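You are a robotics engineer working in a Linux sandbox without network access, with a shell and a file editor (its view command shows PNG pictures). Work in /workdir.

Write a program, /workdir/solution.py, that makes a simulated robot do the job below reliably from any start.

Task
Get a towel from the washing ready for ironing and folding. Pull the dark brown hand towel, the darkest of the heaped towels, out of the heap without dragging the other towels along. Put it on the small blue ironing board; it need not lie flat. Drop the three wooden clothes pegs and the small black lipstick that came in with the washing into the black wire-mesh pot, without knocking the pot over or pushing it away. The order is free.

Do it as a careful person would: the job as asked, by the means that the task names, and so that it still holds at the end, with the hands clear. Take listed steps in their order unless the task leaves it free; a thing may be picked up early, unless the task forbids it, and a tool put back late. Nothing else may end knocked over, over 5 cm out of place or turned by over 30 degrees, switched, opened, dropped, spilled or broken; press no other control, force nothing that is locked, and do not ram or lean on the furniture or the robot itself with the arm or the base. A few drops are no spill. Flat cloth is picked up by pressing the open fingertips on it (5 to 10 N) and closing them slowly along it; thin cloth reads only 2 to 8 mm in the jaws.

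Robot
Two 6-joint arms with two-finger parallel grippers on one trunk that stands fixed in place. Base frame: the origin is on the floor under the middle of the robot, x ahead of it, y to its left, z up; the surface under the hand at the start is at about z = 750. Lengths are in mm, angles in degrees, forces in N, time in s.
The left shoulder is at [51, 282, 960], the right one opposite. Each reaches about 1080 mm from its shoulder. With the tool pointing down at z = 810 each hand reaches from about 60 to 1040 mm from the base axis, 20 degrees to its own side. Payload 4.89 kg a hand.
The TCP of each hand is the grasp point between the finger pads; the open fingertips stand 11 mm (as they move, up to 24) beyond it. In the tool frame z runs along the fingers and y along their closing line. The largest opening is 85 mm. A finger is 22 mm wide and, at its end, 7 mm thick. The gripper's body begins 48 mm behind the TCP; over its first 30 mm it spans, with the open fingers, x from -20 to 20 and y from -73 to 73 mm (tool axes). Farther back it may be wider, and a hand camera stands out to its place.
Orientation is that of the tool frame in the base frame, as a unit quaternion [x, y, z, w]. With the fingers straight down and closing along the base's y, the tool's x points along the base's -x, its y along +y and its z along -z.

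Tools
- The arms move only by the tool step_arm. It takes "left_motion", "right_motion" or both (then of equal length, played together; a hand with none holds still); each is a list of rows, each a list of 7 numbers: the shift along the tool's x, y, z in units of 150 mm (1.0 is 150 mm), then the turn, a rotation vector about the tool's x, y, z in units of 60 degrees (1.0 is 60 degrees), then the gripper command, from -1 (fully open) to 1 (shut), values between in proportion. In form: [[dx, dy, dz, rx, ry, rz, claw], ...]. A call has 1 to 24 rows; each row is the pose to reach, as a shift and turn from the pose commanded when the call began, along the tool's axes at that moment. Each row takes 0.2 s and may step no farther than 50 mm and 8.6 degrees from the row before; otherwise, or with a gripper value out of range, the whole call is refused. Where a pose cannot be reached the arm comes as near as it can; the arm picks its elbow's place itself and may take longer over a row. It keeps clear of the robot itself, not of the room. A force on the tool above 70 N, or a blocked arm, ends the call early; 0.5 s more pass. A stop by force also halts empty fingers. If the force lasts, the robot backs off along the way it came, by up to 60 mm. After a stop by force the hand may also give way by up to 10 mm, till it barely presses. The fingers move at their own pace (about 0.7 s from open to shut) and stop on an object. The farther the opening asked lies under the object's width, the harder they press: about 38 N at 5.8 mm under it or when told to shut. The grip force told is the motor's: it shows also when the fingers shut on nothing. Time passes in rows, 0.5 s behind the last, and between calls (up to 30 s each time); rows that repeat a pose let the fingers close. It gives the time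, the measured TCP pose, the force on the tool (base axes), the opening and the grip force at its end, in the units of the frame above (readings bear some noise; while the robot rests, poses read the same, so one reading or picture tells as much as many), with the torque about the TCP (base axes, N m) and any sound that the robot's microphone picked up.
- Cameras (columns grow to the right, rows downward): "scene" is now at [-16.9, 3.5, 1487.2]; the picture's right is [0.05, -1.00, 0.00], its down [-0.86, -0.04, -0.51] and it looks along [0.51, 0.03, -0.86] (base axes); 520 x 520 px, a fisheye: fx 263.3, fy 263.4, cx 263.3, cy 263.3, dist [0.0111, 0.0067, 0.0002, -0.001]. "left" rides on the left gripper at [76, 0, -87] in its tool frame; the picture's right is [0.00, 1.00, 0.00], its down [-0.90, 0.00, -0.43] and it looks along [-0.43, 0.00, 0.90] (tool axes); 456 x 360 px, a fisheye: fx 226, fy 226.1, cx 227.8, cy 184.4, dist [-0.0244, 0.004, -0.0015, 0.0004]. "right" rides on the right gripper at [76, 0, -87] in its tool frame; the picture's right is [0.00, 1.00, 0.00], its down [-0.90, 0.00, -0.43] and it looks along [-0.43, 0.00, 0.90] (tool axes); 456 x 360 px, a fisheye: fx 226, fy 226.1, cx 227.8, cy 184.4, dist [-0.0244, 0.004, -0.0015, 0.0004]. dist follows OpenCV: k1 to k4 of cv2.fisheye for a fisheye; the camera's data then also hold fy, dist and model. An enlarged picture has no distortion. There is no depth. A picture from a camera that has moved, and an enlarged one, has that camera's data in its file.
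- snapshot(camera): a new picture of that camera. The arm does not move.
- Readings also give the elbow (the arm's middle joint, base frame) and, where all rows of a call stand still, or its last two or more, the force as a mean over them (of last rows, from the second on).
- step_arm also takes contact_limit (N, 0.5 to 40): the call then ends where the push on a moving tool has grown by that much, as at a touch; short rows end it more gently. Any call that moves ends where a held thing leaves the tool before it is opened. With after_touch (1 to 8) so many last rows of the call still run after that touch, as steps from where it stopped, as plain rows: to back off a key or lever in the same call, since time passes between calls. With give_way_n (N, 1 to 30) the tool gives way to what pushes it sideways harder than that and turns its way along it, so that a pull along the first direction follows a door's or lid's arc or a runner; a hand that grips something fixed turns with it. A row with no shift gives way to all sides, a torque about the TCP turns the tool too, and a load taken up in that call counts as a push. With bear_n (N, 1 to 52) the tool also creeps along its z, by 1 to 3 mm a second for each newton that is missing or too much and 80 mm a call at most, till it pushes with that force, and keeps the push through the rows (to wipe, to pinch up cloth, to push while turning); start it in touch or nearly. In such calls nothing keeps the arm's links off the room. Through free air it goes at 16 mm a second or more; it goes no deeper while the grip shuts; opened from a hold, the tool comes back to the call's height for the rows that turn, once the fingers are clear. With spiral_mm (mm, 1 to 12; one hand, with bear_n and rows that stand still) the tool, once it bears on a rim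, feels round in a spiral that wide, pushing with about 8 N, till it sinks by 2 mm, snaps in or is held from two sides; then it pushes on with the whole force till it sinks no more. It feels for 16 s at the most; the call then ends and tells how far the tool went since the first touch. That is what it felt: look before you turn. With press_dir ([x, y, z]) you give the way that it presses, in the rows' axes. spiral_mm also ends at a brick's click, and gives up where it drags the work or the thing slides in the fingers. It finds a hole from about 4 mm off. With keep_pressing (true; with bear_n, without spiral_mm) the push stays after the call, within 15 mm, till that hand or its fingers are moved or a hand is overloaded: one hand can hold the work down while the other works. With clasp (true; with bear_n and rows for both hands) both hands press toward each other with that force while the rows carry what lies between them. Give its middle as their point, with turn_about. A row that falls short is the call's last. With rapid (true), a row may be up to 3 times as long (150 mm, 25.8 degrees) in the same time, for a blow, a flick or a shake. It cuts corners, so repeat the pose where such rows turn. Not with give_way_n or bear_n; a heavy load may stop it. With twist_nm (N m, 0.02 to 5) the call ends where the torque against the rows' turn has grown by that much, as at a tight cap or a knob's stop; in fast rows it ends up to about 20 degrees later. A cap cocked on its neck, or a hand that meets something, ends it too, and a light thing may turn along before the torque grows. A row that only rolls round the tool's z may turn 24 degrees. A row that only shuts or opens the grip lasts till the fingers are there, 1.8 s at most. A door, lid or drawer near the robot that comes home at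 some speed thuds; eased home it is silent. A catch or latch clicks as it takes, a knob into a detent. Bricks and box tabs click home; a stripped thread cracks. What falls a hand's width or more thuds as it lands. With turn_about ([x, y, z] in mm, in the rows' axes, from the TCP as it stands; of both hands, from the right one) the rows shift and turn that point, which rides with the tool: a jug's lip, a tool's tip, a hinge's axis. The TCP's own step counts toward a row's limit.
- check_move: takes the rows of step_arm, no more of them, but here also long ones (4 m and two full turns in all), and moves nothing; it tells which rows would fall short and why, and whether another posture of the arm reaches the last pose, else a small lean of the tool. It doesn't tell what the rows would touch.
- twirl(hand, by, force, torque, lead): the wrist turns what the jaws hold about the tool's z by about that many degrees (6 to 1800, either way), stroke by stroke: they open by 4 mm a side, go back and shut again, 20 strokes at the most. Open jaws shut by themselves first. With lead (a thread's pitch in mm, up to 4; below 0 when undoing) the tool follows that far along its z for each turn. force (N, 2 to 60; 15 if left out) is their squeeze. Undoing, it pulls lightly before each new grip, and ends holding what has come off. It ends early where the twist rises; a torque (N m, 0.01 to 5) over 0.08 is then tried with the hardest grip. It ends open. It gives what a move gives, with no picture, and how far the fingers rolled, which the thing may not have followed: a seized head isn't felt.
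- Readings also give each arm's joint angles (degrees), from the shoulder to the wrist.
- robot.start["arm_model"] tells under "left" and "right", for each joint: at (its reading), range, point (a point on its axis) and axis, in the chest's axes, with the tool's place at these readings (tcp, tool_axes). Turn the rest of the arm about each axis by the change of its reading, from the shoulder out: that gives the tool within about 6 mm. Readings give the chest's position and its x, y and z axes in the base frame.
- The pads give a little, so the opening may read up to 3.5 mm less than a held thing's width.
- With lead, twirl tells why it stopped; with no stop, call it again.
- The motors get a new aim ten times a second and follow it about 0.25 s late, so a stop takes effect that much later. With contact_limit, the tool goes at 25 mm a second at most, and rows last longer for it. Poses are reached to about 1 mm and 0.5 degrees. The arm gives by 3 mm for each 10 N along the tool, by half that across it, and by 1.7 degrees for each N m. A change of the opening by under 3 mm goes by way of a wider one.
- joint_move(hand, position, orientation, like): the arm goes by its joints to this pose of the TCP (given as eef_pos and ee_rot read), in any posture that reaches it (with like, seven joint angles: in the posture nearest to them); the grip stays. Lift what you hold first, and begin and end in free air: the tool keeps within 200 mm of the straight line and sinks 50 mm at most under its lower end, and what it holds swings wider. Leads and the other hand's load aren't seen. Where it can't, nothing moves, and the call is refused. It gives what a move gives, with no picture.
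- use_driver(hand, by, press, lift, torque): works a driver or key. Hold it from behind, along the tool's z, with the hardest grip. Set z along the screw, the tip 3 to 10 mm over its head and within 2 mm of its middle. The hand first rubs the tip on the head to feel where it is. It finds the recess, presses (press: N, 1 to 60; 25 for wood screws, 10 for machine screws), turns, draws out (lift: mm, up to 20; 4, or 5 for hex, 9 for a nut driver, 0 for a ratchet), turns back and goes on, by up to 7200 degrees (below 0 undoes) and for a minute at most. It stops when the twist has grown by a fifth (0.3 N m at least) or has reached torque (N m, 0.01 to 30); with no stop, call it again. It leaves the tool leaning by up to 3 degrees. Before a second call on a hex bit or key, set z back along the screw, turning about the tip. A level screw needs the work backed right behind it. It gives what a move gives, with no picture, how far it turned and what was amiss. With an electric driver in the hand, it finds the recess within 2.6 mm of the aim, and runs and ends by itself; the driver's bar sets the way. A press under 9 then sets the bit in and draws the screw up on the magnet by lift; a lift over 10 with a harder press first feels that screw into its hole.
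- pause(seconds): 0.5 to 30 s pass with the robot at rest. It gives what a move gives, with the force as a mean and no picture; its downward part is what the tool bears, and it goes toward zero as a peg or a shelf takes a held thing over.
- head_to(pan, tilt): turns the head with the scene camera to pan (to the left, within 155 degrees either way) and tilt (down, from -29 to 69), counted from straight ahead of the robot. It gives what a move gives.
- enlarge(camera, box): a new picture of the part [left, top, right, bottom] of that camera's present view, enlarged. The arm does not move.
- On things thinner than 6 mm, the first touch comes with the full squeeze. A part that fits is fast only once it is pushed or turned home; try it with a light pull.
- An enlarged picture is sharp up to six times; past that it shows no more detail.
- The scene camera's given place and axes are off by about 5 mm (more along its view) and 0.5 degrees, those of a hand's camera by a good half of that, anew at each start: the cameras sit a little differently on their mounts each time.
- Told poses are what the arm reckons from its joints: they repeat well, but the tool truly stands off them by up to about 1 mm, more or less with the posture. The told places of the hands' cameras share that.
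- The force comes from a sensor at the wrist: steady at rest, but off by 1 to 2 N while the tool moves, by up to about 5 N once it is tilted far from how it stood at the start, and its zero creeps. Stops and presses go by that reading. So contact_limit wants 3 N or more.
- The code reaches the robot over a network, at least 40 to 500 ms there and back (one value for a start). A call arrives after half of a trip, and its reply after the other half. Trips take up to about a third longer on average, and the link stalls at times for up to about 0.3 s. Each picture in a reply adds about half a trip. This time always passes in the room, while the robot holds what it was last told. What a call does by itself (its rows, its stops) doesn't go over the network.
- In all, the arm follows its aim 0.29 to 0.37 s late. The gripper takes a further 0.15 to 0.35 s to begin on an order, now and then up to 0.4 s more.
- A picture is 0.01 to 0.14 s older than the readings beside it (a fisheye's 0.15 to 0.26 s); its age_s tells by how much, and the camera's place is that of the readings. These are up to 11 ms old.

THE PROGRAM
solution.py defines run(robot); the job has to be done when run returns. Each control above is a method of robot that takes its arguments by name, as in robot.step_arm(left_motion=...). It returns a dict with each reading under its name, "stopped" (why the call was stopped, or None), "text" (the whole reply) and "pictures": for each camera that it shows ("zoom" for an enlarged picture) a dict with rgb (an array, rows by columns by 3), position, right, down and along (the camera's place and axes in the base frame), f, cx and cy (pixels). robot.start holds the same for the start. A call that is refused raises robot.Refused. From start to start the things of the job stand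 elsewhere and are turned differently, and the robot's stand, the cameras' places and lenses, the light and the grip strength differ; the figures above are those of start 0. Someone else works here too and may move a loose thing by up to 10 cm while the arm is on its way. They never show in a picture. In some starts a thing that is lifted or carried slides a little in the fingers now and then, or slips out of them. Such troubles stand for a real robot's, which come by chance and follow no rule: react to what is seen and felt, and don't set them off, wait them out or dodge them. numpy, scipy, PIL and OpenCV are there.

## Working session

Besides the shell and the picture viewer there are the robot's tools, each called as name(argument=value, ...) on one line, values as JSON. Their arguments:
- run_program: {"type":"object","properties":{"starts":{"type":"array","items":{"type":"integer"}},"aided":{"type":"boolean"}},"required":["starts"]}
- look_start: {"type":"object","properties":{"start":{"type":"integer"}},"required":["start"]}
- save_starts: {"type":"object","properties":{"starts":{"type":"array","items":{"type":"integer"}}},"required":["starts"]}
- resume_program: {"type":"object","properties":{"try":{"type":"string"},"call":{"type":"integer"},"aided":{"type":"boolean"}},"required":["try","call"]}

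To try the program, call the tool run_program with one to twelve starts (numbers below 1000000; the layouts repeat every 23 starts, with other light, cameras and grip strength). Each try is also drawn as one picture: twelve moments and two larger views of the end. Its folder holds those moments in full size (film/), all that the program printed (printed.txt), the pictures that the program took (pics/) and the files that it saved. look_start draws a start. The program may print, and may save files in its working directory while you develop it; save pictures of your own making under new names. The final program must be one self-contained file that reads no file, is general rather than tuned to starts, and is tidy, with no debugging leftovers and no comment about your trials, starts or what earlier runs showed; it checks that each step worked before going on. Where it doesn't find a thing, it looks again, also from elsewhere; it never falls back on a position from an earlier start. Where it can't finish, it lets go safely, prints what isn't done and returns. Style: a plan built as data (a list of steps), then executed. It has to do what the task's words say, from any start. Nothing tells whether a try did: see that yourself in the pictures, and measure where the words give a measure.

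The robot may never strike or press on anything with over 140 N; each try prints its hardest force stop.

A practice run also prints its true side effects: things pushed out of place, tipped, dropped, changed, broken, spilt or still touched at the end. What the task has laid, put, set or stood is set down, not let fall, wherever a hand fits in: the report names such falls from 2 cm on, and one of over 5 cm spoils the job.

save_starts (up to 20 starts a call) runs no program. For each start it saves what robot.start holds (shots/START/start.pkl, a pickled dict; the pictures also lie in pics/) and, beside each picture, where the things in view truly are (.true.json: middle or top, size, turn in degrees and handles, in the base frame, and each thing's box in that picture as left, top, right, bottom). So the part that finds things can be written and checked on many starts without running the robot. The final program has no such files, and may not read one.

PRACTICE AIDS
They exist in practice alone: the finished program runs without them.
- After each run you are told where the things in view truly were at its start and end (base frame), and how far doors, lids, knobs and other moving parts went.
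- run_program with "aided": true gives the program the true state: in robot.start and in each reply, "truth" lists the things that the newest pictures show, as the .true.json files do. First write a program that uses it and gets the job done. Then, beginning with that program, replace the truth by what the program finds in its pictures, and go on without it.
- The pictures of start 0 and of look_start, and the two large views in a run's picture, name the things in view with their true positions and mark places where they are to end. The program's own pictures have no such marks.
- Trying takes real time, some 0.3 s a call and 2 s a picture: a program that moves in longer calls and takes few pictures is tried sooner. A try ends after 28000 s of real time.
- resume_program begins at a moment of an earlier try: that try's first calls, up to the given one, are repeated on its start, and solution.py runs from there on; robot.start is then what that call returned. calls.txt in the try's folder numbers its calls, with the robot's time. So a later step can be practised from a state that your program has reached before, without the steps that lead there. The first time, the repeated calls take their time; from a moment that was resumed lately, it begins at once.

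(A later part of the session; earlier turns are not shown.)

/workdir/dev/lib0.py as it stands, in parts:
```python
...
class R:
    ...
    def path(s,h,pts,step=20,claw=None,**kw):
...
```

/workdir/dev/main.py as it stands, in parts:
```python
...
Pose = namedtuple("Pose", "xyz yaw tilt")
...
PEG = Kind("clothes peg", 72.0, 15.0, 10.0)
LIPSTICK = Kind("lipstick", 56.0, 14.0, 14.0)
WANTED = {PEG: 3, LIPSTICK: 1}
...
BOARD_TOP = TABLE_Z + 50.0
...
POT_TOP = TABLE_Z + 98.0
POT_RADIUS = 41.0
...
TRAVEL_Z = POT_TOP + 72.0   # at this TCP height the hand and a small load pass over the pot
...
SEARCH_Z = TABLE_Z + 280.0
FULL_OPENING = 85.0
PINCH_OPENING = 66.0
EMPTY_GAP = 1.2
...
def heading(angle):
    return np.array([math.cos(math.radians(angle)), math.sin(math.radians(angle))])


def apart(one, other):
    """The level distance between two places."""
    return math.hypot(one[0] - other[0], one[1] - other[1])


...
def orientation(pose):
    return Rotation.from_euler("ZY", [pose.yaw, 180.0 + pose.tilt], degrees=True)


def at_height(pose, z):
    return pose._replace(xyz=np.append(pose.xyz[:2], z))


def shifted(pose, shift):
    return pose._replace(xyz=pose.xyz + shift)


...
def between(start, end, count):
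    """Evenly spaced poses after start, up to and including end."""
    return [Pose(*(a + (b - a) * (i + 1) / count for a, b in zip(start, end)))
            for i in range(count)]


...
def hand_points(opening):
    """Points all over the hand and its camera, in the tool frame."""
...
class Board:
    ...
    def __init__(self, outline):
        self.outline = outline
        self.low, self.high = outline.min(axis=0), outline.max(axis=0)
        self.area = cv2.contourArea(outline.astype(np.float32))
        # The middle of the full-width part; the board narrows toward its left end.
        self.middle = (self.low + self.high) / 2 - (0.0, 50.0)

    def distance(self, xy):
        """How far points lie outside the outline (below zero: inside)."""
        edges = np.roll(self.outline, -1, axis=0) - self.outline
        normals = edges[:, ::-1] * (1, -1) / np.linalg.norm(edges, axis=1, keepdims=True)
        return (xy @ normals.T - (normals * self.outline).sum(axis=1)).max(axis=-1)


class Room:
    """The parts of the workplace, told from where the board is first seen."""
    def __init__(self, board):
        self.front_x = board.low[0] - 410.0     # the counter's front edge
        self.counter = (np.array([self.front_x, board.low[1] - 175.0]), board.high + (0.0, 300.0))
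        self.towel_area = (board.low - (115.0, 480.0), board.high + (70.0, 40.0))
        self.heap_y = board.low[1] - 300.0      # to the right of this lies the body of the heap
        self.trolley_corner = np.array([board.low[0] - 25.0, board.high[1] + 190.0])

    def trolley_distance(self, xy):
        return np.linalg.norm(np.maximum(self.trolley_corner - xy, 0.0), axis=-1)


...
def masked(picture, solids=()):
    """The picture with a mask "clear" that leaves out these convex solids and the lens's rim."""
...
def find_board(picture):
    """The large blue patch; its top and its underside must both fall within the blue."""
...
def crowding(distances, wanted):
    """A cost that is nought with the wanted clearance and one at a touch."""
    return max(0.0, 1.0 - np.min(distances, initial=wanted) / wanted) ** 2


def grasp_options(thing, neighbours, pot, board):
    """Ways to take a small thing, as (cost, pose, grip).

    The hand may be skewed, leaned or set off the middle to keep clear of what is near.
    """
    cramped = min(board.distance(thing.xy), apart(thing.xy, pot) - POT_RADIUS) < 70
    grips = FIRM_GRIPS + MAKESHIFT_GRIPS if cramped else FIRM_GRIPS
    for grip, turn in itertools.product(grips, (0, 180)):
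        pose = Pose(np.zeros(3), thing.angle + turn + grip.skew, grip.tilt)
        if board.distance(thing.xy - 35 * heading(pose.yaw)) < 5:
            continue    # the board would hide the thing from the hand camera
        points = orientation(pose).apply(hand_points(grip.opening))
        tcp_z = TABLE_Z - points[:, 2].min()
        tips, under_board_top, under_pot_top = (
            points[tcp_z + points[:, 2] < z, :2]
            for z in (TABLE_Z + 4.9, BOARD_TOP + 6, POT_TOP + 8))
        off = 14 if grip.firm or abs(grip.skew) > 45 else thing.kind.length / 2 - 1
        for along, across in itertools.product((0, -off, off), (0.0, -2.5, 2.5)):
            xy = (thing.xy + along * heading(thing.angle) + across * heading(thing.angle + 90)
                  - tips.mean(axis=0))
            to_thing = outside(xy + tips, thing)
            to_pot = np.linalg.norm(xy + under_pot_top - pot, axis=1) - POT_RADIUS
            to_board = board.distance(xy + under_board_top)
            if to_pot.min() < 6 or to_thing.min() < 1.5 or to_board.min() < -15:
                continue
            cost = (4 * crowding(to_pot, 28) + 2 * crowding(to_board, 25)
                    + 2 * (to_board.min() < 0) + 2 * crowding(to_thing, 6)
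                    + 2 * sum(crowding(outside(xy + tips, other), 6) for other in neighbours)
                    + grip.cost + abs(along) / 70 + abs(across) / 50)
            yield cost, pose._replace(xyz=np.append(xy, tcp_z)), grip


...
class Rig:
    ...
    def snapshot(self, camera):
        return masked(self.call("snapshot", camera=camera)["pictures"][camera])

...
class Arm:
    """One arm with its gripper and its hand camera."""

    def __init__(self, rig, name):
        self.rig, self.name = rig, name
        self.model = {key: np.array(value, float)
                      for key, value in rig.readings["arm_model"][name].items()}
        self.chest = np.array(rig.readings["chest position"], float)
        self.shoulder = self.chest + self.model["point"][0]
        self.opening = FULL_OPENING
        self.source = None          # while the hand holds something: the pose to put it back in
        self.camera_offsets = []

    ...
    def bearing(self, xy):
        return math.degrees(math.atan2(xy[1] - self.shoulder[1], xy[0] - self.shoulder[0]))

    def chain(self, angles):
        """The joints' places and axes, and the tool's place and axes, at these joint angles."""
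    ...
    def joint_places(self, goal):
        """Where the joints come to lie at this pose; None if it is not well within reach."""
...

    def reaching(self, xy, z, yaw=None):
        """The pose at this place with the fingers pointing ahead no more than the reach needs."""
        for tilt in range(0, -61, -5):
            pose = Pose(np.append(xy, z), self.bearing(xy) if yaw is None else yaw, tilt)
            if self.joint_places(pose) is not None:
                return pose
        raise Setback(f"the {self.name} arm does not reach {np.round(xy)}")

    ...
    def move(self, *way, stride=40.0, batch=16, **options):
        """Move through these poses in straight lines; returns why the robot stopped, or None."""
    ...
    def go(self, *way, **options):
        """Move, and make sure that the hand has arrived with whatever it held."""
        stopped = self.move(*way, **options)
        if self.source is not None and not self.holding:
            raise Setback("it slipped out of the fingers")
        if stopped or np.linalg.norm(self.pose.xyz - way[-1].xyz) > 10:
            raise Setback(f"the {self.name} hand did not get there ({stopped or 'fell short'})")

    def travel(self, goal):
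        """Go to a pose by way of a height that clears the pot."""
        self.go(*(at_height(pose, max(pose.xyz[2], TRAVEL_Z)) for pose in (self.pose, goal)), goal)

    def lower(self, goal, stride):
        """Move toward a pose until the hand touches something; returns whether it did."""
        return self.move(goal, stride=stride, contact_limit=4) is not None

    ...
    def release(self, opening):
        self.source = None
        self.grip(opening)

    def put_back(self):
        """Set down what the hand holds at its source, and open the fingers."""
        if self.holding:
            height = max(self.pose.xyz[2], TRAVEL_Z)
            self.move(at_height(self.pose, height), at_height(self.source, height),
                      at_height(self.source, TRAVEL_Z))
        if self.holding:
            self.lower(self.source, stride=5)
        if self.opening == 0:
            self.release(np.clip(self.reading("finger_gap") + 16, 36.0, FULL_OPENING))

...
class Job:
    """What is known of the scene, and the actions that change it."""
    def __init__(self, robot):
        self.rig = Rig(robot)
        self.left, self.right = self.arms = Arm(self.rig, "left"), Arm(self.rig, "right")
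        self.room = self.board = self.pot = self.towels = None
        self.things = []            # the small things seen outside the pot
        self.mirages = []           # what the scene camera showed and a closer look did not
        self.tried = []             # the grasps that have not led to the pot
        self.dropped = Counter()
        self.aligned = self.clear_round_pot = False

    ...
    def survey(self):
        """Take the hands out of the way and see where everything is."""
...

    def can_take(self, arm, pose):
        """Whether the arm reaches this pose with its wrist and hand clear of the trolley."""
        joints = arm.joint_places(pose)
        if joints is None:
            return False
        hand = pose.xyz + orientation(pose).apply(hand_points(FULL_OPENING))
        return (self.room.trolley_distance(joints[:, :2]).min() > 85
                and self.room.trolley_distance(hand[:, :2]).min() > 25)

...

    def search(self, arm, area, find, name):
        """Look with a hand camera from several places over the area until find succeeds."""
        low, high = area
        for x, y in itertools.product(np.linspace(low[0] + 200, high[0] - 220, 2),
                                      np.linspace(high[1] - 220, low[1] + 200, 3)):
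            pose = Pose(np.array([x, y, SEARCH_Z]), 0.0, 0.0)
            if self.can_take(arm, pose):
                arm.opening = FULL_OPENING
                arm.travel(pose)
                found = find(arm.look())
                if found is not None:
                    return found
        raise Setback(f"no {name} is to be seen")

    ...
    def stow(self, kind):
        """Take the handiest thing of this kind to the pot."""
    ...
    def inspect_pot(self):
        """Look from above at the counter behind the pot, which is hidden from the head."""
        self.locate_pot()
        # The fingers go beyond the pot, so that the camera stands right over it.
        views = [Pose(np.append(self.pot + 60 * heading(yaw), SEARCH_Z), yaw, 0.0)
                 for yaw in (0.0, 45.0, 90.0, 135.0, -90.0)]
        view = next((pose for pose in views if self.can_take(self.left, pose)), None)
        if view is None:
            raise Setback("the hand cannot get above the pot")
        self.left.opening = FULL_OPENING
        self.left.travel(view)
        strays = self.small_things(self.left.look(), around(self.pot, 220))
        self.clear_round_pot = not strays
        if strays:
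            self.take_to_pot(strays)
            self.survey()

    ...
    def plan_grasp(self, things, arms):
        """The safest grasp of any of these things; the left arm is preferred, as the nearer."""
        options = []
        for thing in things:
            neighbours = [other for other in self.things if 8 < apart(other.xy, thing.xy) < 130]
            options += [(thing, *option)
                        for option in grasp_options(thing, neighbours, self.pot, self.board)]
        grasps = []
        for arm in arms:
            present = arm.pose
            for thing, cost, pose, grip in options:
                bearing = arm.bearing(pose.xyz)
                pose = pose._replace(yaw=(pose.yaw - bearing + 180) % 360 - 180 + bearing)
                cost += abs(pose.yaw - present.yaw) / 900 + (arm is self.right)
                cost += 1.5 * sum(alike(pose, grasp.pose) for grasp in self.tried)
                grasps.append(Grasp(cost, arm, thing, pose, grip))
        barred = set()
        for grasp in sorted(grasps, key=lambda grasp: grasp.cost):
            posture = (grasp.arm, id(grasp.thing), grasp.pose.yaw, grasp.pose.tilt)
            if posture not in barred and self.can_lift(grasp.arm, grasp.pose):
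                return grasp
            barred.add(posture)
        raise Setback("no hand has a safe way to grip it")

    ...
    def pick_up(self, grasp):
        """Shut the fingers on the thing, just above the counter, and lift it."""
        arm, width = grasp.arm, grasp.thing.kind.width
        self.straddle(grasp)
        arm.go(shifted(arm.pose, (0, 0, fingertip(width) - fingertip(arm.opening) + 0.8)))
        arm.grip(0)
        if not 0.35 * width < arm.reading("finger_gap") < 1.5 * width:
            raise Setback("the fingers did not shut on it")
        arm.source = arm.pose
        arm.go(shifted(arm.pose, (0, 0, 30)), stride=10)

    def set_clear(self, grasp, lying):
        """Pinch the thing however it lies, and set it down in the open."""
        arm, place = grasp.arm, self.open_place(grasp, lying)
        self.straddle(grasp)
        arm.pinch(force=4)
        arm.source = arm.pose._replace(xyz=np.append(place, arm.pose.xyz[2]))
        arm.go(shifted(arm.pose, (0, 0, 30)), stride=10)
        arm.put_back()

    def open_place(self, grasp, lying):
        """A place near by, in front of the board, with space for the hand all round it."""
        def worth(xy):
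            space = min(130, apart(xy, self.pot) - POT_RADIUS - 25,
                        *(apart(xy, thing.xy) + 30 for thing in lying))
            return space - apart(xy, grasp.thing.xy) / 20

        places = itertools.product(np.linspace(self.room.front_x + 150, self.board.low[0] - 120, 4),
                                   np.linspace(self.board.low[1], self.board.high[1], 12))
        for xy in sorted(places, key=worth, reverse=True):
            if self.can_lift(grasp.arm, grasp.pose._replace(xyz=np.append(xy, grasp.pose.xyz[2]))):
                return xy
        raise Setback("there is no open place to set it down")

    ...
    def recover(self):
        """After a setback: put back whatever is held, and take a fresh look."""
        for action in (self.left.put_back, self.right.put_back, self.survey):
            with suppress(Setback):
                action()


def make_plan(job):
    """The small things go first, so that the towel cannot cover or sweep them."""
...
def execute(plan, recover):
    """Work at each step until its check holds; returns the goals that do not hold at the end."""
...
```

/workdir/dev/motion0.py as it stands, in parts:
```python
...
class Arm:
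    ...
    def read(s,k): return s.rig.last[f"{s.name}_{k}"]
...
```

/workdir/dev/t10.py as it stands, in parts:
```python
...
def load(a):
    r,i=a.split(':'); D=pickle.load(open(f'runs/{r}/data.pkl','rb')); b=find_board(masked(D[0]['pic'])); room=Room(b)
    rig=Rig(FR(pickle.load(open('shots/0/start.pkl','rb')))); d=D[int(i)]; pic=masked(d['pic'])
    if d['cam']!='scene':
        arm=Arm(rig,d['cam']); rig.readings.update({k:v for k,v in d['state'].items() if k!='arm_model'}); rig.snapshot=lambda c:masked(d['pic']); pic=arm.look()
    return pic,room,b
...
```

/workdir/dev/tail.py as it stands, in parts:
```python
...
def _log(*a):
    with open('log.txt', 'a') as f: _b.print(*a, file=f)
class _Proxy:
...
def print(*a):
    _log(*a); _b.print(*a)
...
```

resume_program(try="runs/015_start217", call=90)

```text
start 217: the program ran to its end; ended at 327 s after 89 calls; force stops 0; side effects: none; picture: runs/020_start217/film.png
truly, at the start (base frame, mm): dark brown hand towel middle [838.0, -451.0, 763.0], its own corners [[921.0, -584.0, 753.0], [636.0, -484.0, 754.0], [686.0, -534.0, 754.0], [899.0, -609.0, 759.0]], 27% lying open; table ironing board top [820.0, 10.0, 800.0], turned -90.0 degrees; clothes peg middle [418.0, 59.0, 755.0], turned 108.0 degrees; pen pot middle [646.0, 406.0, 799.0], turned 41.0 degrees; clothes peg middle [554.0, 68.0, 755.0], turned 38.0 degrees; clothes peg middle [567.0, -28.0, 755.0], turned 0.0 degrees; black lipstick middle [605.0, 261.0, 757.0], turned -106.0 degrees; cream trolley middle [838.0, 625.0, 1132.0], turned -90.0 degrees; slate grey hand towel middle [716.0, -523.0, 816.0], its own corners [[870.0, -479.0, 837.0], [518.0, -496.0, 735.0], [559.0, -637.0, 819.0], [889.0, -665.0,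 753.0]], 26% lying open; trolley castor middle [657.0, 533.0, 778.0], turned to 0.0 degrees (shut 0.0, open 360.0); trolley wheel middle [652.0, 533.0, 765.0], turned to 0.0 degrees (shut 0.0, open 360.0); clothes peg jaw middle [554.0, 58.0, 755.0], turned to -0.0 degrees (shut 0.0, open 17.0); table ironing board middle [820.0, 60.0, 775.0], turned -90.0 degrees; dark mauve bath towel middle [743.0, -594.0, 792.0], its own corners [[925.0, -470.0, 778.0], [585.0, -736.0, 753.0], [528.0, -659.0, 808.0], [856.0, -391.0, 849.0]], 11% lying open; clothes peg jaw middle [561.0, -35.0, 755.0], turned to -0.0 degrees (shut 0.0, open 17.0)
truly, at the end (base frame, mm): dark brown hand towel middle [838.0, -451.0, 763.0], its own corners [[921.0, -584.0, 753.0], [636.0, -484.0, 754.0], [686.0, -534.0, 754.0], [899.0, -609.0, 759.0]], 27% lying open; table ironing board top [821.0, 10.0, 800.0], turned -90.0 degrees; clothes peg middle [646.0, 404.0, 791.0], turned 95.0 degrees; pen pot middle [646.0, 406.0, 799.0], turned 41.0 degrees; clothes peg middle [640.0, 407.0, 780.0], turned -100.0 degrees; clothes peg middle [649.0, 406.0, 774.0], turned -91.0 degrees; black lipstick middle [661.0, 402.0, 796.0], turned 73.0 degrees; clear box lid middle [403.0, -788.0, 833.0], turned to -0.0 degrees (shut 0.0, open 100.0); black brush case middle [408.0, -710.0, 788.0], turned -90.0 degrees; grey make-up box middle [408.0, -774.0, 786.0], turned -90.0 degrees; clothes peg jaw middle [653.0, 401.0, 786.0], turned to -0.0 degrees (shut 0.0, open 17.0); clothes peg jaw middle [637.0, 415.0, 777.0], turned to -0.0 degrees (shut 0.0, open 17.0); slate grey hand towel middle [716.0, -523.0, 816.0], its own corners [[870.0, -479.0, 837.0], [518.0, -496.0, 735.0], [559.0, -637.0, 819.0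], [889.0, -665.0, 753.0]], 26% lying open
truly, parts that move: trolley castor turns from 0 (shut) to 360 (open) degrees: 0 at the start, 0 to 0 on the way, 0 at the end; trolley wheel turns from 0 (shut) to 360 (open) degrees: 0 at the start, -17 to 0 on the way, -17 at the end; clothes peg jaw turns from 0 (shut) to 17 (open) degrees: -0 at the start, -0 to -0 on the way, -0 at the end; clothes peg jaw turns from 0 (shut) to 17 (open) degrees: -0 at the start, -0 to -0 on the way, -0 at the end; clear box lid turns from 0 (shut) to 100 (open) degrees: -0 at the start, -0 to -0 on the way, -0 at the end; clothes peg jaw turns from 0 (shut) to 17 (open) degrees: -0 at the start, -0 to -0 on the way, -0 at the end; clothes peg jaw turns from 0 (shut) to 17 (open) degrees: -0 at the start, -0 to -0 on the way, -0 at the end; trolley castor turns from 0 (shut) to 360 (open) degrees: 0 at the start, 0 to 0 on the way, 0 at the end
Setback in the step to drop lipstick 1 of 1 into the pot: the fingers did not come down on the counter beside it.
Setback in the step to drop lipstick 1 of 1 into the pot: the fingers did not come down on the counter beside it.
Setback in the step to drop lipstick 1 of 1 into the pot: it slipped out of the fingers.
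The job is done.
calls 89 sim 327.1 real 303
```

```bash
cd /workdir && cp dev/main_014.py solution.py && grep -v "find_towels\|find_board\|find_pot\|scene" runs/020_start217/log.txt | cut -c1-130 | sed -E 's/ t [0-9.]+//; s/ J \[[^]]*\]//' | sed -n 5,60p
```

```text
    find_small_things [('lip', [750.0, 301.0], 8), ('lip', [656.0, 534.0], 47)]
    plan_grasp (7.38, 'left', [750.7, 301.0, 763.0], -67, 12, 85.0, 105)
#10 l 5s [751.2, 300.7, 920.5] F [-0.5, -0.1, 0.3] gap 85.2 
#11 pic6 left 
    find_small_things [('lip', [759.0, 305.0], 3)]
    plan_grasp (6.88, 'left', [727.2, 306.9, 776.5], -12, -24, 25.0, -15)
#12 l 4s [726.4, 306.7, 834.9] F [1.1, 0.1, -0.7] gap 24.8 
#13 pic7 left 
    find_small_things [('lip', [757.0, 305.0], 5)]
    plan_grasp (7.14, 'left', [757.7, 305.0, 763.0], -70, 12, 85.0, 105)
#14 l 6s [758.4, 305.3, 835.2] F [-0.6, 0.0, 0.5] gap 85.2 
#15 l 1s [758.4, 305.2, 835.3] F [-0.8, -0.4, 0.3] gap 85.2 
#16 pic8 left 
    find_small_things [('lip', [758.0, 306.0], 6)]
    plan_grasp (6.73, 'left', [758.8, 306.0, 763.0], -69, 12, 85.0, 105)
    open_place [542.0, 212.0]
#17 l 2s [758.3, 305.3, 834.3] F [-0.5, -0.4, 0.6] gap 85.2 
#18 l 5s [758.6, 305.9, 781.6] F [-0.7, 0.0, 0.5] gap 85.2 
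#19 l 3s [759.1, 306.1, 774.8] F [-0.9, -0.2, 1.0] gap 85.2 stopped in row 5 (left hand): 
Setback in the step to drop lipstick 1 of 1 into the pot: the fingers did not come down on the counter beside it.
#20 l 4s [482.2, 359.7, 1181.3] F [0.0, -0.4, -0.4] gap 85.2 
    find_small_things [('lip', [750.0, 301.0], 9), ('lip', [655.0, 533.0], 47)]
    plan_grasp (7.08, 'left', [718.7, 297.1, 776.5], -6, -24, 25.0, -15)
#23 l 5s [718.3, 296.8, 919.8] F [0.6, -0.1, -1.0] gap 25.2 
#24 pic11 left 
    find_small_things [('lip', [758.0, 304.0], 6)]
    plan_grasp (7.16, 'left', [726.5, 302.2, 776.5], -9, -24, 25.0, -15)
#25 l 3s [726.2, 301.8, 835.2] F [1.0, -0.1, -0.6] gap 25.2 
#26 pic12 left 
    find_small_things [('lip', [757.0, 305.0], 6)]
    plan_grasp (7.24, 'left', [737.9, 303.9, 776.5], -9, -24, 25.0, -15)
#27 l 2s [737.8, 304.0, 835.1] F [0.8, 0.0, -1.1] gap 25.2 
#28 l 3s [737.6, 303.9, 819.2] F [0.8, 0.3, 0.2] gap 25.2 stopped in row 6 (left hand): t
Setback in the step to drop lipstick 1 of 1 into the pot: the fingers did not come down on the counter beside it.
#29 l 6s [479.1, 359.1, 1180.3] F [0.4, -0.1, -0.3] gap 25.2 
    find_small_things [('lip', [750.0, 301.0], 9), ('lip', [655.0, 534.0], 47)]
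    plan_grasp (8.59, 'left', [718.7, 297.3, 776.5], -6, -24, 25.0, -15)
#32 l 6s [717.4, 297.4, 918.5] F [0.7, 0.3, -1.0] gap 25.2 
#33 pic15 left 
    find_small_things [('lip', [758.0, 304.0], 5)]
    plan_grasp (8.62, 'left', [726.5, 302.3, 776.5], -10, -24, 25.0, -15)
#34 l 3s [726.9, 302.2, 834.9] F [1.3, 0.1, -0.6] gap 25.2 
#35 pic16 left 
    find_small_things [('lip', [757.0, 305.0], 6)]
    plan_grasp (7.03, 'left', [724.5, 305.4, 775.9], -9, -12, 25.0, -15)
    open_place [545.0, 212.0]
#36 l 2s [724.9, 305.5, 834.8] F [0.3, -0.1, -0.4] gap 25.2 
#37 l 4s [724.5, 305.6, 794.3] F [0.1, 0.1, -0.2] gap 25.2 
#38 l 5s [724.7, 305.5, 775.2] F [0.2, 0.1, 0.9] gap 25.2 stopped in row 11 (left hand): 
#39 l 4s [723.9, 306.1, 775.7] F [-0.8, 0.0, 4.5] gap 17.2 
#40 l 5s [724.3, 305.9, 775.8] F [0.5, 0.0, 5.0] gap 14.4 
#41 l 4s [724.3, 305.9, 775.8] F [0.2, 0.0, 4.9] gap 14.4 
#42 l 3s [724.7, 305.6, 802.6] F [0.0, -0.7, -5.6] gap 14.4 
#43 l 4s [642.6, 264.5, 919.4] F [1.5, 1.1, -2.3] gap 0.0 stopped in row 8 (left hand): the
#44 l 4s [642.9, 264.1, 921.8] F [0.3, 0.0, -0.7] gap 36.0 
#45 l 4s [478.8, 359.5, 1179.2] F [0.1, -0.2, 0.2] gap 36.0 
```

```bash
cd /workdir && cmp solution.py dev/main_014.py && echo "solution.py = run-014 version"; wc -l dev/main.py; grep -v "find_towels\|find_board" runs/020_start217/log.txt | cut -c1-150 | sed -E 's/ t [0-9.]+//' | sed -n '/^#42 /,$p' | head -75
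```

```text
solution.py = run-014 version
1083 dev/main.py
#42 l 3s [724.7, 305.6, 802.6] F [0.0, -0.7, -5.6] gap 14.4 J [-3, 35, 0, 102, 148, 88, -12] 
#43 l 4s [642.6, 264.5, 919.4] F [1.5, 1.1, -2.3] gap 0.0 J [2, 17, 0, 110, 138, 88, -8] stopped in row 8 (left hand): the held thing left the
#44 l 4s [642.9, 264.1, 921.8] F [0.3, 0.0, -0.7] gap 36.0 J [2, 16, 0, 109, 138, 88, -8] 
#45 l 4s [478.8, 359.5, 1179.2] F [0.1, -0.2, 0.2] gap 36.0 J [-10, -12, 0, 96, 84, 90, -10] 
#46 pic17 scene []
#47 pic18 sceneZ 
    find_pot [638.0, 401.0]
    find_small_things [('lip', [636.0, 269.0], -53), ('lip', [655.0, 533.0], 47)]
    plan_grasp (0.14, 'left', [635.8, 268.8, 773.1], 127, 0, 36.0, 0)
#48 l 7s [610.7, 284.2, 959.6] F [-0.1, 0.2, 0.3] gap 36.0 J [0, 14, 0, 102, 116, 90, 108] 
#49 l 2s [635.7, 269.1, 920.9] F [-0.2, -0.1, 0.1] gap 36.0 J [2, 20, 0, 101, 120, 90, 129] 
#50 pic19 left 
    find_pot None
    find_small_things [('lip', [641.0, 275.0], -53)]
    plan_grasp (0.0, 'left', [641.4, 274.6, 773.1], 127, 0, 36.0, 0)
#51 l 2s [641.5, 274.5, 834.2] F [-0.3, 0.3, 0.3] gap 36.0 J [1, 27, 0, 105, 132, 90, 128] 
#52 pic20 left 
    find_pot None
    find_small_things [('lip', [642.0, 275.0], -51)]
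    plan_grasp (0.0, 'left', [641.9, 274.8, 773.1], 129, 0, 36.0, 0)
#53 l 2s [641.7, 274.4, 835.2] F [0.2, 0.0, 0.0] gap 36.0 J [1, 27, 0, 105, 132, 90, 130] 
#54 l 4s [641.9, 274.2, 791.4] F [0.0, 0.1, 0.3] gap 36.0 J [1, 31, 0, 106, 138, 90, 130] 
#55 l 4s [642.1, 275.2, 772.6] F [-0.1, 0.1, 1.1] gap 36.0 J [1, 33, 0, 107, 140, 90, 130] stopped in row 10 (left hand): the force on the too
#56 l 2s [642.6, 275.1, 774.6] F [-0.2, 0.0, 0.1] gap 36.0 J [1, 33, 0, 107, 140, 90, 130] 
#57 l 2s [642.6, 275.1, 774.9] F [-0.2, -0.4, 0.6] gap 14.4 J [1, 33, 0, 107, 140, 90, 130] 
#58 l 3s [641.8, 275.2, 805.0] F [-0.1, 0.1, -0.4] gap 14.4 J [1, 30, 0, 106, 136, 90, 130] 
#59 l 8s [639.8, 292.7, 920.8] F [0.0, -0.2, 0.1] gap 14.4 J [-6, 26, 0, 90, 98, 77, 35] 
#60 l 7s [639.4, 308.7, 922.1] F [-2.2, 0.3, 0.8] gap 0.0 J [6, 40, 0, 68, 71, 111, -26] stopped in row 14 (left hand): the held thing left th
Setback in the step to drop lipstick 1 of 1 into the pot: it slipped out of the fingers.
#61 l 3s [638.8, 307.9, 922.7] F [-2.0, 0.1, 1.5] gap 36.0 J [6, 40, 0, 68, 71, 111, -25] 
#62 l 3s [480.2, 360.2, 1180.2] F [-0.2, -0.4, -0.2] gap 36.0 J [-10, -12, 0, 95, 83, 90, -10] 
#63 pic21 scene []
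#64 pic22 sceneZ 
    find_pot [638.0, 401.0]
    find_small_things [('lip', [665.0, 322.0], 76), ('lip', [660.0, 532.0], 43)]
    plan_grasp (0.47, 'left', [660.6, 303.9, 774.9], 76, -12, 36.0, 0)
#65 l 6s [660.4, 303.6, 920.0] F [-1.0, -0.3, 0.2] gap 36.0 J [3, 22, 0, 99, 123, 102, 78] 
#66 pic23 left 
    find_pot [646.0, 404.0]
    find_small_things [('lip', [673.0, 328.0], 78)]
    plan_grasp (0.39, 'left', [669.4, 309.1, 774.9], 78, -12, 36.0, 0)
#67 l 3s [669.6, 309.3, 834.7] F [-0.4, -0.2, 0.5] gap 36.0 J [2, 30, 0, 102, 134, 102, 80] 
#68 pic24 left 
    find_pot None
    find_small_things [('lip', [673.0, 327.0], 79)]
    plan_grasp (0.38, 'left', [669.6, 309.0, 774.9], 79, -12, 36.0, 0)
#69 l 2s [669.7, 309.4, 834.8] F [-0.5, -0.2, 0.7] gap 36.0 J [2, 30, 0, 101, 133, 102, 82] 
#70 l 4s [669.7, 308.6, 793.7] F [-0.7, -0.6, 0.5] gap 36.0 J [3, 34, 0, 103, 138, 102, 82] 
#71 l 3s [669.2, 308.6, 774.6] F [-0.7, -0.1, 1.4] gap 36.0 J [3, 36, 0, 103, 141, 102, 82] stopped in row 10 (left hand): the force on the to
#72 l 3s [669.2, 308.6, 776.7] F [-0.1, -0.3, 0.6] gap 36.0 J [3, 36, 0, 103, 140, 102, 82] 
#73 l 3s [669.1, 308.6, 776.7] F [-0.3, -0.2, 0.2] gap 14.4 J [3, 36, 0, 103, 140, 102, 82] 
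#74 l 3s [669.4, 308.5, 806.0] F [-0.6, -0.4, -0.4] gap 14.4 J [3, 33, 0, 102, 137, 102, 82] 
#75 l 9s [657.6, 320.4, 921.6] F [-0.9, 0.0, 0.6] gap 14.4 J [-3, 30, 0, 81, 91, 91, -5] 
#76 l 9s [646.1, 329.8, 923.7] F [-1.0, -0.1, 0.9] gap 14.4 J [14, 32, 0, 93, 106, 143, -66] 
#77 pic25 left 
    find_pot [644.0, 407.0]
#78 l 3s [644.0, 398.3, 923.6] F [-1.3, -0.3, 0.5] gap 14.4 J [8, 29, 0, 100, 118, 144, -76] 
#79 l 7s [644.0, 398.4, 863.7] F [-1.5, -0.1, 0.8] gap 14.4 J [8, 35, 0, 102, 125, 144, -76] 
#80 pic26 left 
    find_pot [645.0, 406.0]
#81 l 3s [644.1, 398.4, 863.8] F [-1.2, -0.2, 1.0] gap 34.0 J [8, 35, 0, 102, 124, 144, -76] 
#82 l 2s [643.0, 368.3, 938.5] F [-1.6, 0.0, 0.5] gap 34.0 J [11, 29, 0, 97, 111, 144, -71] 
#83 l 7s [480.0, 359.7, 1179.1] F [0.2, -0.3, -0.1] gap 34.0 J [-10, -12, 0, 95, 84, 90, -10] 
#84 l 2s [479.9, 359.5, 1180.1] F [-0.4, -0.4, 0.0] gap 34.0 J [-10, -12, 0, 95, 83, 90, -10] 
#85 pic27 scene []
#86 pic28 sceneZ 
    find_pot [638.0, 401.0]
    find_small_things [('lip', [660.0, 532.0], 43)]
#87 l 6s [638.4, 341.9, 1030.1] F [-0.4, 0.1, 0.5] gap 85.2 J [-6, 12, 0, 93, 105, 90, -95] 
#88 pic29 left 
    find_small_things []
#89 l 6s [480.1, 360.3, 1180.4] F [-0.4, -0.3, 0.1] gap 85.2 J [-10, -12, 0, 95, 83, 90, -10] 
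The job is done.
calls 89 sim 327.1 real 303
```

View /workdir/runs/020_start217/film.png

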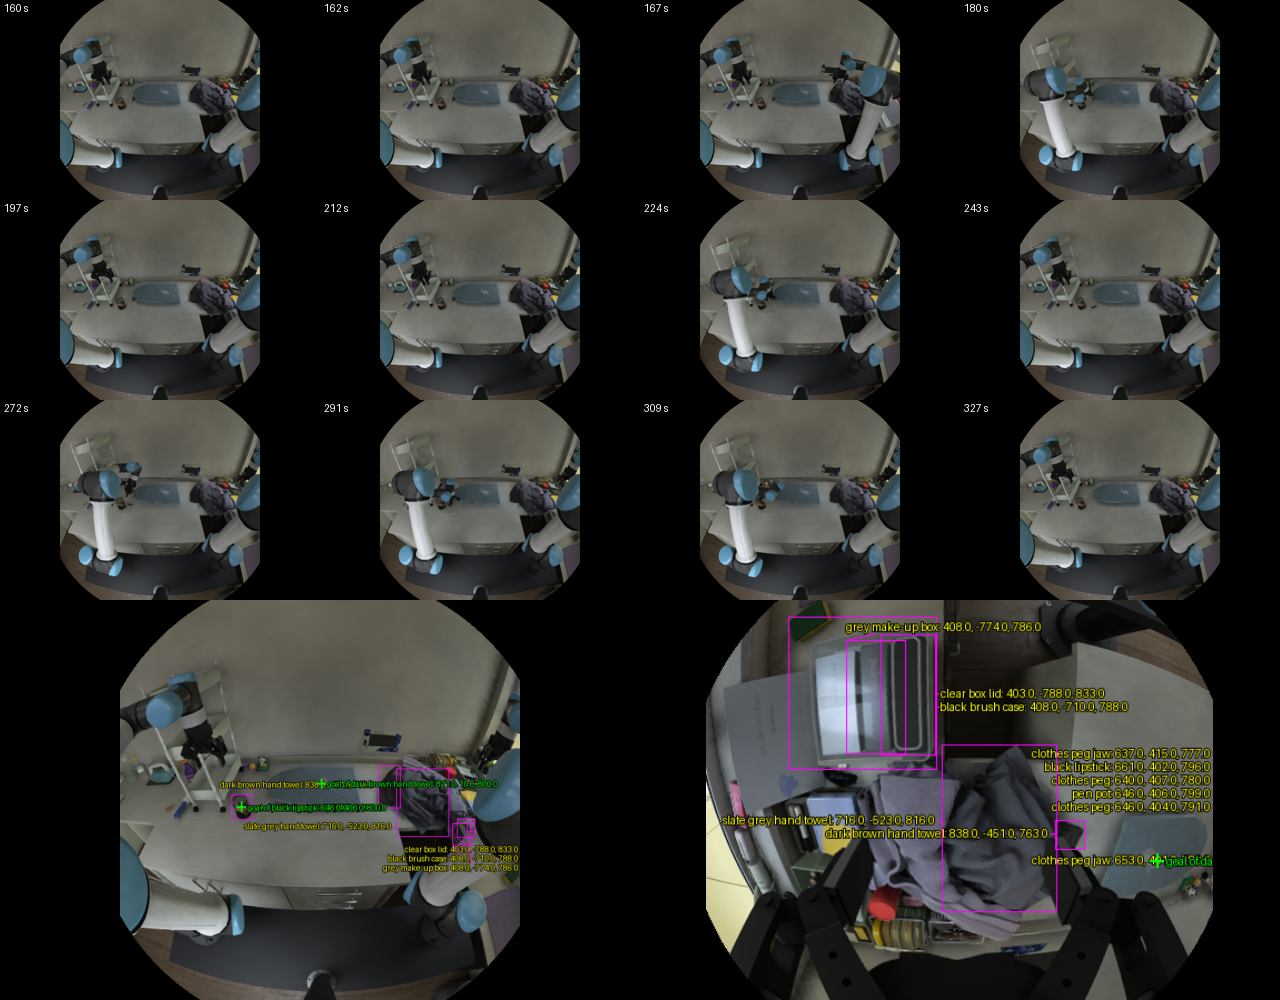

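```bash
cd /workdir && cat > dev/t24.py <<'E'
import sys, pickle, glob, re; sys.path.insert(0,'dev')
from main import *
def track(run, show=None):
    D=pickle.load(open(run+'/data.pkl','rb'))
    class R: start=dict(D[0]['state'])
    j=Job(R); board=find_board(masked([d for d in D if d['tag']=='scene'][2]['pic'])); room=Room(board); arm=j.left
    prev=None; worst=(1e9,)
    for line in open(run+'/log.txt'):
        m=re.match(r'#(\d+) l .*? (\[[^]]*\]) F .* J (\[[^]]*\])',line)
        if not m: continue
        J=np.array(eval(m[3]),float)
        places,_,tcp,turn=arm.chain(J)
        j.rig.readings.update({'left_joint angles':J,'left_eef_pos':tcp,'left_ee_rot':Rotation.from_matrix(turn).as_quat()})
        pose=arm.pose
        if prev is not None:
            big=max(abs(pose.yaw-prev.yaw)/10,apart(pose.xyz,prev.xyz)/30)
            for p in between(pose,prev,int(big)+1)[:-1]+[pose]:
                P=arm.joint_places(p)
                if P is None: continue
                d=room.trolley_distance(P[:,:2]); k=d.argmin()
                if d[k]<worst[0]: worst=(round(d[k]),m[1],int(k),P[k].round().tolist(),p.xyz.round().tolist(),round(p.yaw),round(p.tilt))
                if show and int(m[1]) in show and d[k]<85: print('  ',m[1],round(d[k]),k,P[k].round(),round(p.yaw),round(p.tilt))
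        prev=pose
    return worst
if __name__=='__main__':
    print(track('runs/020_start217',show=(59,60,75,76)))
    for r in sorted(glob.glob('runs/01[023]_*')): print(r[5:],track(r))
E
time python3 dev/t24.py
```

```text
   59 69 4 [ 577.  469. 1154.] 53 20
   59 52 4 [ 596.  469. 1170.] 43 22
   60 70 4 [ 686.  422. 1177.] -3 33
   60 55 4 [ 672.  438. 1178.] 7 31
   60 42 4 [ 655.  450. 1177.] 16 29
   60 33 4 [ 636.  460. 1176.] 25 26
   60 37 4 [ 616.  466. 1173.] 34 24
   75 49 4 [ 622.  448. 1173.] 7 16
   75 56 4 [ 605.  452. 1157.] 16 13
   75 68 4 [ 589.  451. 1140.] 25 9
   75 81 4 [ 575.  447. 1122.] 34 6
   75 52 4 [ 639.  440. 1187.] -2 20
   76 83 4 [ 671.  410. 1184.] -22 28
   76 65 4 [ 656.  427. 1187.] -12 24
(33, '60', 4, [636.0, 460.0, 1176.0], [639.0, 295.0, 917.0], 25, 26)
010_start71 (103, '93', 4, [548.0, 464.0, 1276.0], [665.0, 349.0, 1035.0], 1, -1)
010_start74 (104, '97', 6, [537.0, 433.0, 1168.0], [535.0, 433.0, 1026.0], 0, 1)
010_start75 (125, '80', 4, [660.0, 356.0, 1159.0], [643.0, 233.0, 897.0], -7, 24)
010_start77 (165, '78', 6, [629.0, 315.0, 910.0], [628.0, 316.0, 768.0], -76, 0)
010_start78 (78, '39', 4, [613.0, 425.0, 1158.0], [611.0, 298.0, 896.0], 1, 23)
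010_start79 (70, '81', 4, [615.0, 416.0, 1156.0], [615.0, 278.0, 894.0], 7, 23)
010_start81 (123, '93', 4, [526.0, 495.0, 1266.0], [643.0, 387.0, 1022.0], 0, 1)
010_start86 (149, '50', 6, [590.0, 350.0, 1062.0], [590.0, 350.0, 920.0], -63, 0)
012_start105 (149, '55', 4, [640.0, 332.0, 1061.0], [737.0, 143.0, 834.0], -73, -13)
012_start107 (136, '93', 4, [557.0, 448.0, 1274.0], [665.0, 328.0, 1032.0], -90, 0)
012_start108 (89, '87', 4, [620.0, 384.0, 1078.0], [713.0, 252.0, 836.0], -7, 0)
012_start110 (100, '94', 4, [558.0, 501.0, 1272.0], [679.0, 393.0, 1030.0], -90, 0)
012_start111 (194, '94', 6, [479.0, 365.0, 1324.0], [479.0, 365.0, 1182.0], 0, 0)
012_start113 (179, '95', 6, [535.0, 375.0, 1168.0], [533.0, 375.0, 1026.0], 0, 1)
012_start114 (216, '52', 6, [498.0, 391.0, 1173.0], [498.0, 391.0, 1031.0], 0, 0)
012_start92 (178, '67', 4, [497.0, 335.0, 1317.0], [487.0, 272.0, 1063.0], -45, 27)
012_start93 (145, '83', 4, [570.0, 338.0, 1177.0], [562.0, 224.0, 915.0], -17, 21)
012_start95 (101, '92', 6, [644.0, 501.0, 1173.0], [644.0, 501.0, 1031.0], 90, 0)
012_start96 (127, '83', 4, [530.0, 440.0, 1183.0], [509.0, 334.0, 923.0], -8, 29)
012_start99 (109, '105', 4, [573.0, 440.0, 1276.0], [679.0, 318.0, 1034.0], -90, 0)
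013_start120 (77, '99', 6, [560.0, 450.0, 1170.0], [560.0, 450.0, 1028.0], 1, 0)
013_start122 (116, '100', 4, [595.0, 450.0, 1275.0], [704.0, 331.0, 1033.0], -90, 0)
013_start126 (160, '78', 6, [683.0, 394.0, 1061.0], [683.0, 394.0, 919.0], -31, 0)
013_start128 (148, '59', 4, [651.0, 330.0, 1066.0], [734.0, 139.0, 833.0], -88, -12)
013_start129 (185, '98', 4, [573.0, 431.0, 1276.0], [678.0, 308.0, 1034.0], 0, 0)
013_start131 (120, '78', 4, [569.0, 422.0, 1161.0], [671.0, 296.0, 919.0], -3, 0)
013_start135 (222, '17', 4, [604.0, 365.0, 1037.0], [693.0, 230.0, 795.0], -13, 0)
013_start137 (207, '65', 6, [511.0, 379.0, 1175.0], [511.0, 379.0, 1032.0], -1, 0)
real	0m26.775s
user	0m26.015s
sys	0m0.863s
```

```bash
cd /workdir && python3 - <<'E'
s=open('dev/main.py').read()
def rep(a,b):
    global s
    assert s.count(a)==1,(s.count(a),a)
    s=s.replace(a,b)

# board cost
rep('''            if to_pot.min() < 6 or to_thing.min() < 1.5 or to_board.min() < -15:
                continue
            cost = (4 * crowding(to_pot, 28) + 2 * crowding(to_board, 25)
                    + 2 * (to_board.min() < 0) + 2 * crowding(to_thing, 6)
''','''            if to_pot.min() < 6 or to_thing.min() < 1.5 or to_board.min() < -12:
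                continue
            cost = (4 * crowding(to_pot, 28) + 2 * crowding(to_board, 25) + crowding(to_board, 4)
                    + 2 * crowding(to_thing, 6)
''')
rep('''def grasp_options(''','''def space_round(xy, pot, board):
    """How far a place lies from the nearer of pot and board."""
    return min(board.distance(xy), apart(xy, pot) - POT_RADIUS)


def grasp_options(''')
rep('''    cramped = min(board.distance(thing.xy), apart(thing.xy, pot) - POT_RADIUS) < 70
''','''    cramped = space_round(thing.xy, pot, board) < 70
''')

# the arm knows of the trolley
rep('''    def __init__(self, rig, name):
        self.rig, self.name = rig, name
''','''    def __init__(self, rig, name, trolley_distance):
        self.rig, self.name, self.trolley_distance = rig, name, trolley_distance
''')
rep('''    def reaching(self, xy, z, yaw=None):''','''    def clearance(self, pose):
        """How far wrist and hand keep from the trolley at this pose; None if it is out of reach."""
        joints = self.joint_places(pose)
        if joints is None:
            return None
        hand = pose.xyz + orientation(pose).apply(hand_points(FULL_OPENING))
        return min(self.trolley_distance(joints) - WRIST_RADIUS, self.trolley_distance(hand))

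    def can_take(self, pose):
        return (self.clearance(pose) or 0.0) > 25

    def can_lift(self, pose):
        return self.can_take(pose) and self.can_take(at_height(pose, TRAVEL_Z))

    def reaching(self, xy, z, yaw=None):''')
rep('''    def travel(self, goal):
        """Go to a pose by way of a height that clears the pot."""
        self.go(*(at_height(pose, max(pose.xyz[2], TRAVEL_Z)) for pose in (self.pose, goal)), goal)
''','''    def route(self, goal):
        """A way that passes over the pot and, where the wrist swings out, round the trolley."""
        start, end = (at_height(pose, max(pose.xyz[2], TRAVEL_Z)) for pose in (self.pose, goal))
        for detour in np.outer(range(4), (-45.0, -60.0, 0.0)):
            turning = [shifted(pose, detour) for pose in (start, end)]
            clearances = [self.clearance(pose) for pose in between(*turning, 10)[:-1]]
            if all(clearance is None or clearance > 8 for clearance in clearances):
                break
        return [start, *turning, end, goal]

    def travel(self, goal):
        self.go(*self.route(goal))
''')
rep('''            self.move(at_height(self.pose, height), at_height(self.source, height),
                      at_height(self.source, TRAVEL_Z))
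''','''            self.move(*self.route(at_height(self.source, height)), at_height(self.source, TRAVEL_Z))
''')
rep('''        self.left, self.right = self.arms = Arm(self.rig, "left"), Arm(self.rig, "right")
''','''        self.arms = [Arm(self.rig, name, self.trolley_distance) for name in ("left", "right")]
        self.left, self.right = self.arms
''')
a=s.index('    def can_take(self, arm, pose):');b=s.index('    def search(self, arm')
s=s[:a]+'''    def trolley_distance(self, points):
        """How near these points come to the trolley, as far as the room is known."""
        return math.inf if self.room is None else self.room.trolley_distance(points[:, :2]).min()

'''+s[b:]
rep('if self.can_take(arm, pose):','if arm.can_take(pose):')
rep('if self.can_take(self.left, pose))','if self.left.can_take(pose))')
rep('self.can_lift(grasp.arm, grasp.pose):','grasp.arm.can_lift(grasp.pose):')
rep('self.can_lift(grasp.arm, grasp.pose._replace(','grasp.arm.can_lift(grasp.pose._replace(')
rep('''FULL_OPENING = 85.0
''','''WRIST_RADIUS = 60.0
FULL_OPENING = 85.0
''')
rep('''        """Pinch the thing however it lies, and set it down in the open."""
        arm, place = grasp.arm, self.open_place(grasp, lying)
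''','''        """Pinch the thing however it lies, ease it from the edge and set it down in the open."""
        arm, place = grasp.arm, self.open_place(grasp, lying)
        away = max((12 * heading(angle) for angle in range(0, 360, 15)),
                   key=lambda shift: space_round(grasp.thing.xy + shift, self.pot, self.board))
''')
rep('''        arm.go(shifted(arm.pose, (0, 0, 30)), stride=10)
        arm.put_back()''','''        arm.go(*(shifted(arm.pose, (*away, up)) for up in (8, 60)), stride=8)
        arm.put_back()''')
open('dev/main.py','w').write(s)
E
awk 'length>100{print FILENAME": "FNR}' dev/main.py; python3 dev/t20.py | sed 's/np.float64//g' | cut -d'|' -f1,3 | sed -n '1,15p'
cat > dev/patch_cramp.py <<'E'


# ---- development: leave a thing beside the board or the pot, again and again, and get it back
import random as _random
class _Left(Exception): pass
def run(robot):
    p = _Proxy(robot); t0 = _time.time(); job = Job(p)
    seed = int(abs(np.array(robot.start['pictures']['scene']['position'])).sum() * 10)
    rng = _random.Random(seed); kind = PEG if seed % 3 == 0 else LIPSTICK
    def truth():
        return [(np.round(t['centre']).astype(int).tolist(), t.get('yaw')) for t in (p.last.get('truth') or [])
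                if t['name'] in ('black lipstick', 'clothes peg') and (t['name'] == 'clothes peg') == (kind == PEG) and t['centre'][2] < 760]
    def misplace(grasp):
        arm = grasp.arm
        for _ in range(200):
            if rng.random() < 0.6:
                d = rng.uniform(12, 34); y = rng.uniform(job.board.low[1] + 40, job.board.high[1] - 30)
                xs = np.arange(job.board.low[0] - 60, job.board.low[0] + 150); pts = np.stack([xs, xs * 0 + y], 1)
                xy = pts[np.argmax(job.board.distance(pts) < d)]
                n = max(range(0, 360, 5), key=lambda a: job.board.distance(xy + 10 * heading(a))); z = BOARD_TOP + 18; what = 'board'
                if apart(xy, job.pot) < 150: continue
            else:
                d = rng.uniform(14, 32); n = rng.uniform(0, 360); xy = job.pot + (POT_RADIUS + d) * heading(n); z = POT_TOP + 27; what = 'pot'
                if job.board.distance(xy) < 40: continue
            b = arm.bearing(xy); yaw = (n + rng.choice((90, -90)) + rng.uniform(-25, 25) - b + 180) % 360 - 180 + b
            pose = Pose(np.append(xy, z), yaw, 0.0)
            if arm.can_lift(pose) and all(apart(xy, t.xy) > 80 for t in others if t.kind != kind): break
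        arm.travel(at_height(pose, TRAVEL_Z)); arm.lower(pose, stride=10); arm.release(26.0); p.pause(seconds=1.0)
        _log('PLACED', what, round(d), xy.round(), round(yaw))
        raise _Left
    try:
        plan = make_plan(job); execute(plan[:4] if kind == PEG else plan[:2], job.recover); others = list(job.things)
        real_drop = job.drop_in_pot
        for cycle in range(CYCLES + 1):
            job.drop_in_pot = misplace if cycle < CYCLES else real_drop
            job.tried.clear(); job.mirages.clear(); story = []
            job.rig.snapshot('scene'); tr = truth()
            where = [(c[:2], round(y), 'board %d pot %d' % (job.board.distance(np.array(c[:2], float)), apart(c, job.pot) - POT_RADIUS)) for c, y in tr]
            for attempt in range(5):
                try:
                    job.stow(kind); story.append('in pot' if job.dropped[kind] == WANTED[kind] else 'set clear')
                    if story[-1] == 'in pot': break
                except Setback as e:
                    story.append(str(e)[:34]); _log('Setback', e); job.recover()
                except _Left:
                    story.append('picked'); job.survey(); break
            if cycle or len(story) > 1: print(kind.name[:3], where, story)
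            if story[-1] != 'picked': break
    finally:
        _pickle.dump(p.data, open('data.pkl', 'wb'))
        print('calls', p.n, 'real', round(_time.time() - t0))
CYCLES = 4
E
cat dev/main.py dev/tail.py dev/patch_cramp.py > solution.py; python3 -c "import ast;ast.parse(open('solution.py').read())"
```

```text
LIP (755, 305) 7 d=15 | 6.36 l [742.2 303.9 763. ] yaw -53 tilt 12 op 85.0 skew 120 way [548. 214.] (0.18s)
LIP (500, 100) 7 d=170 | 0.01 l [500.  100.  773.1] yaw 7 tilt 0 op 36.0 skew 0 (0.07s)
PEG (620, -20) 90 d=48 | 1.39 l [620.  -20.  774.1] yaw 90 tilt 0 op 25.0 skew 0 (0.21s)
LIP (662, 0) 90 d=7 | 7.73 l [656.2   0.  767.6] yaw -0 tilt -12 op 72.0 skew 90 way [548.  -6.] (0.11s)
LIP (662, 0) 70 d=7 | 8.44 l [652.6 -12.1 763. ] yaw -5 tilt -12 op 85.0 skew 105 way [548.  -6.] (0.10s)
LIP (662, 0) 45 d=7 | 4.03 l [636.5 -18.6 774.9] yaw 15 tilt -12 op 36.0 skew -30 way [548.  -6.] (0.11s)
LIP (662, 0) 20 d=7 | 1.88 l [643.2  -2.9 774.9] yaw 5 tilt -12 op 36.0 skew -15 (0.10s)
LIP (650, 0) 90 d=19 | 2.93 l [644.2   0.  767.6] yaw -0 tilt -12 op 72.0 skew 90 way [548.  -6.] (0.13s)
LIP (650, 0) 70 d=19 | 3.58 l [644.4   1.1 767.6] yaw -5 tilt -12 op 72.0 skew 105 way [548.  -6.] (0.14s)
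LIP (650, 0) 45 d=19 | 2.19 l [633.7  -9.4 774.9] yaw 15 tilt -12 op 36.0 skew -30 (0.12s)
LIP (650, 0) 20 d=19 | 0.82 l [632.1  -5.2 774.9] yaw 5 tilt -12 op 36.0 skew -15 (0.12s)
LIP (635, 0) 90 d=34 | 2.10 l [631.7   0.  767.6] yaw 0 tilt -12 op 72.0 skew 90 way [548.  -6.] (0.17s)
LIP (635, 0) 70 d=34 | 2.43 l [629.4   1.1 767.6] yaw -5 tilt -12 op 72.0 skew 105 way [548.  -6.] (0.17s)
LIP (635, 0) 45 d=34 | 0.93 l [619.2 -10.5 774.9] yaw 30 tilt -12 op 36.0 skew -15 (0.16s)
LIP (635, 0) 20 d=34 | 0.41 l [617.3  -6.4 774.9] yaw 20 tilt -12 op 36.0 skew 0 (0.15s)
```

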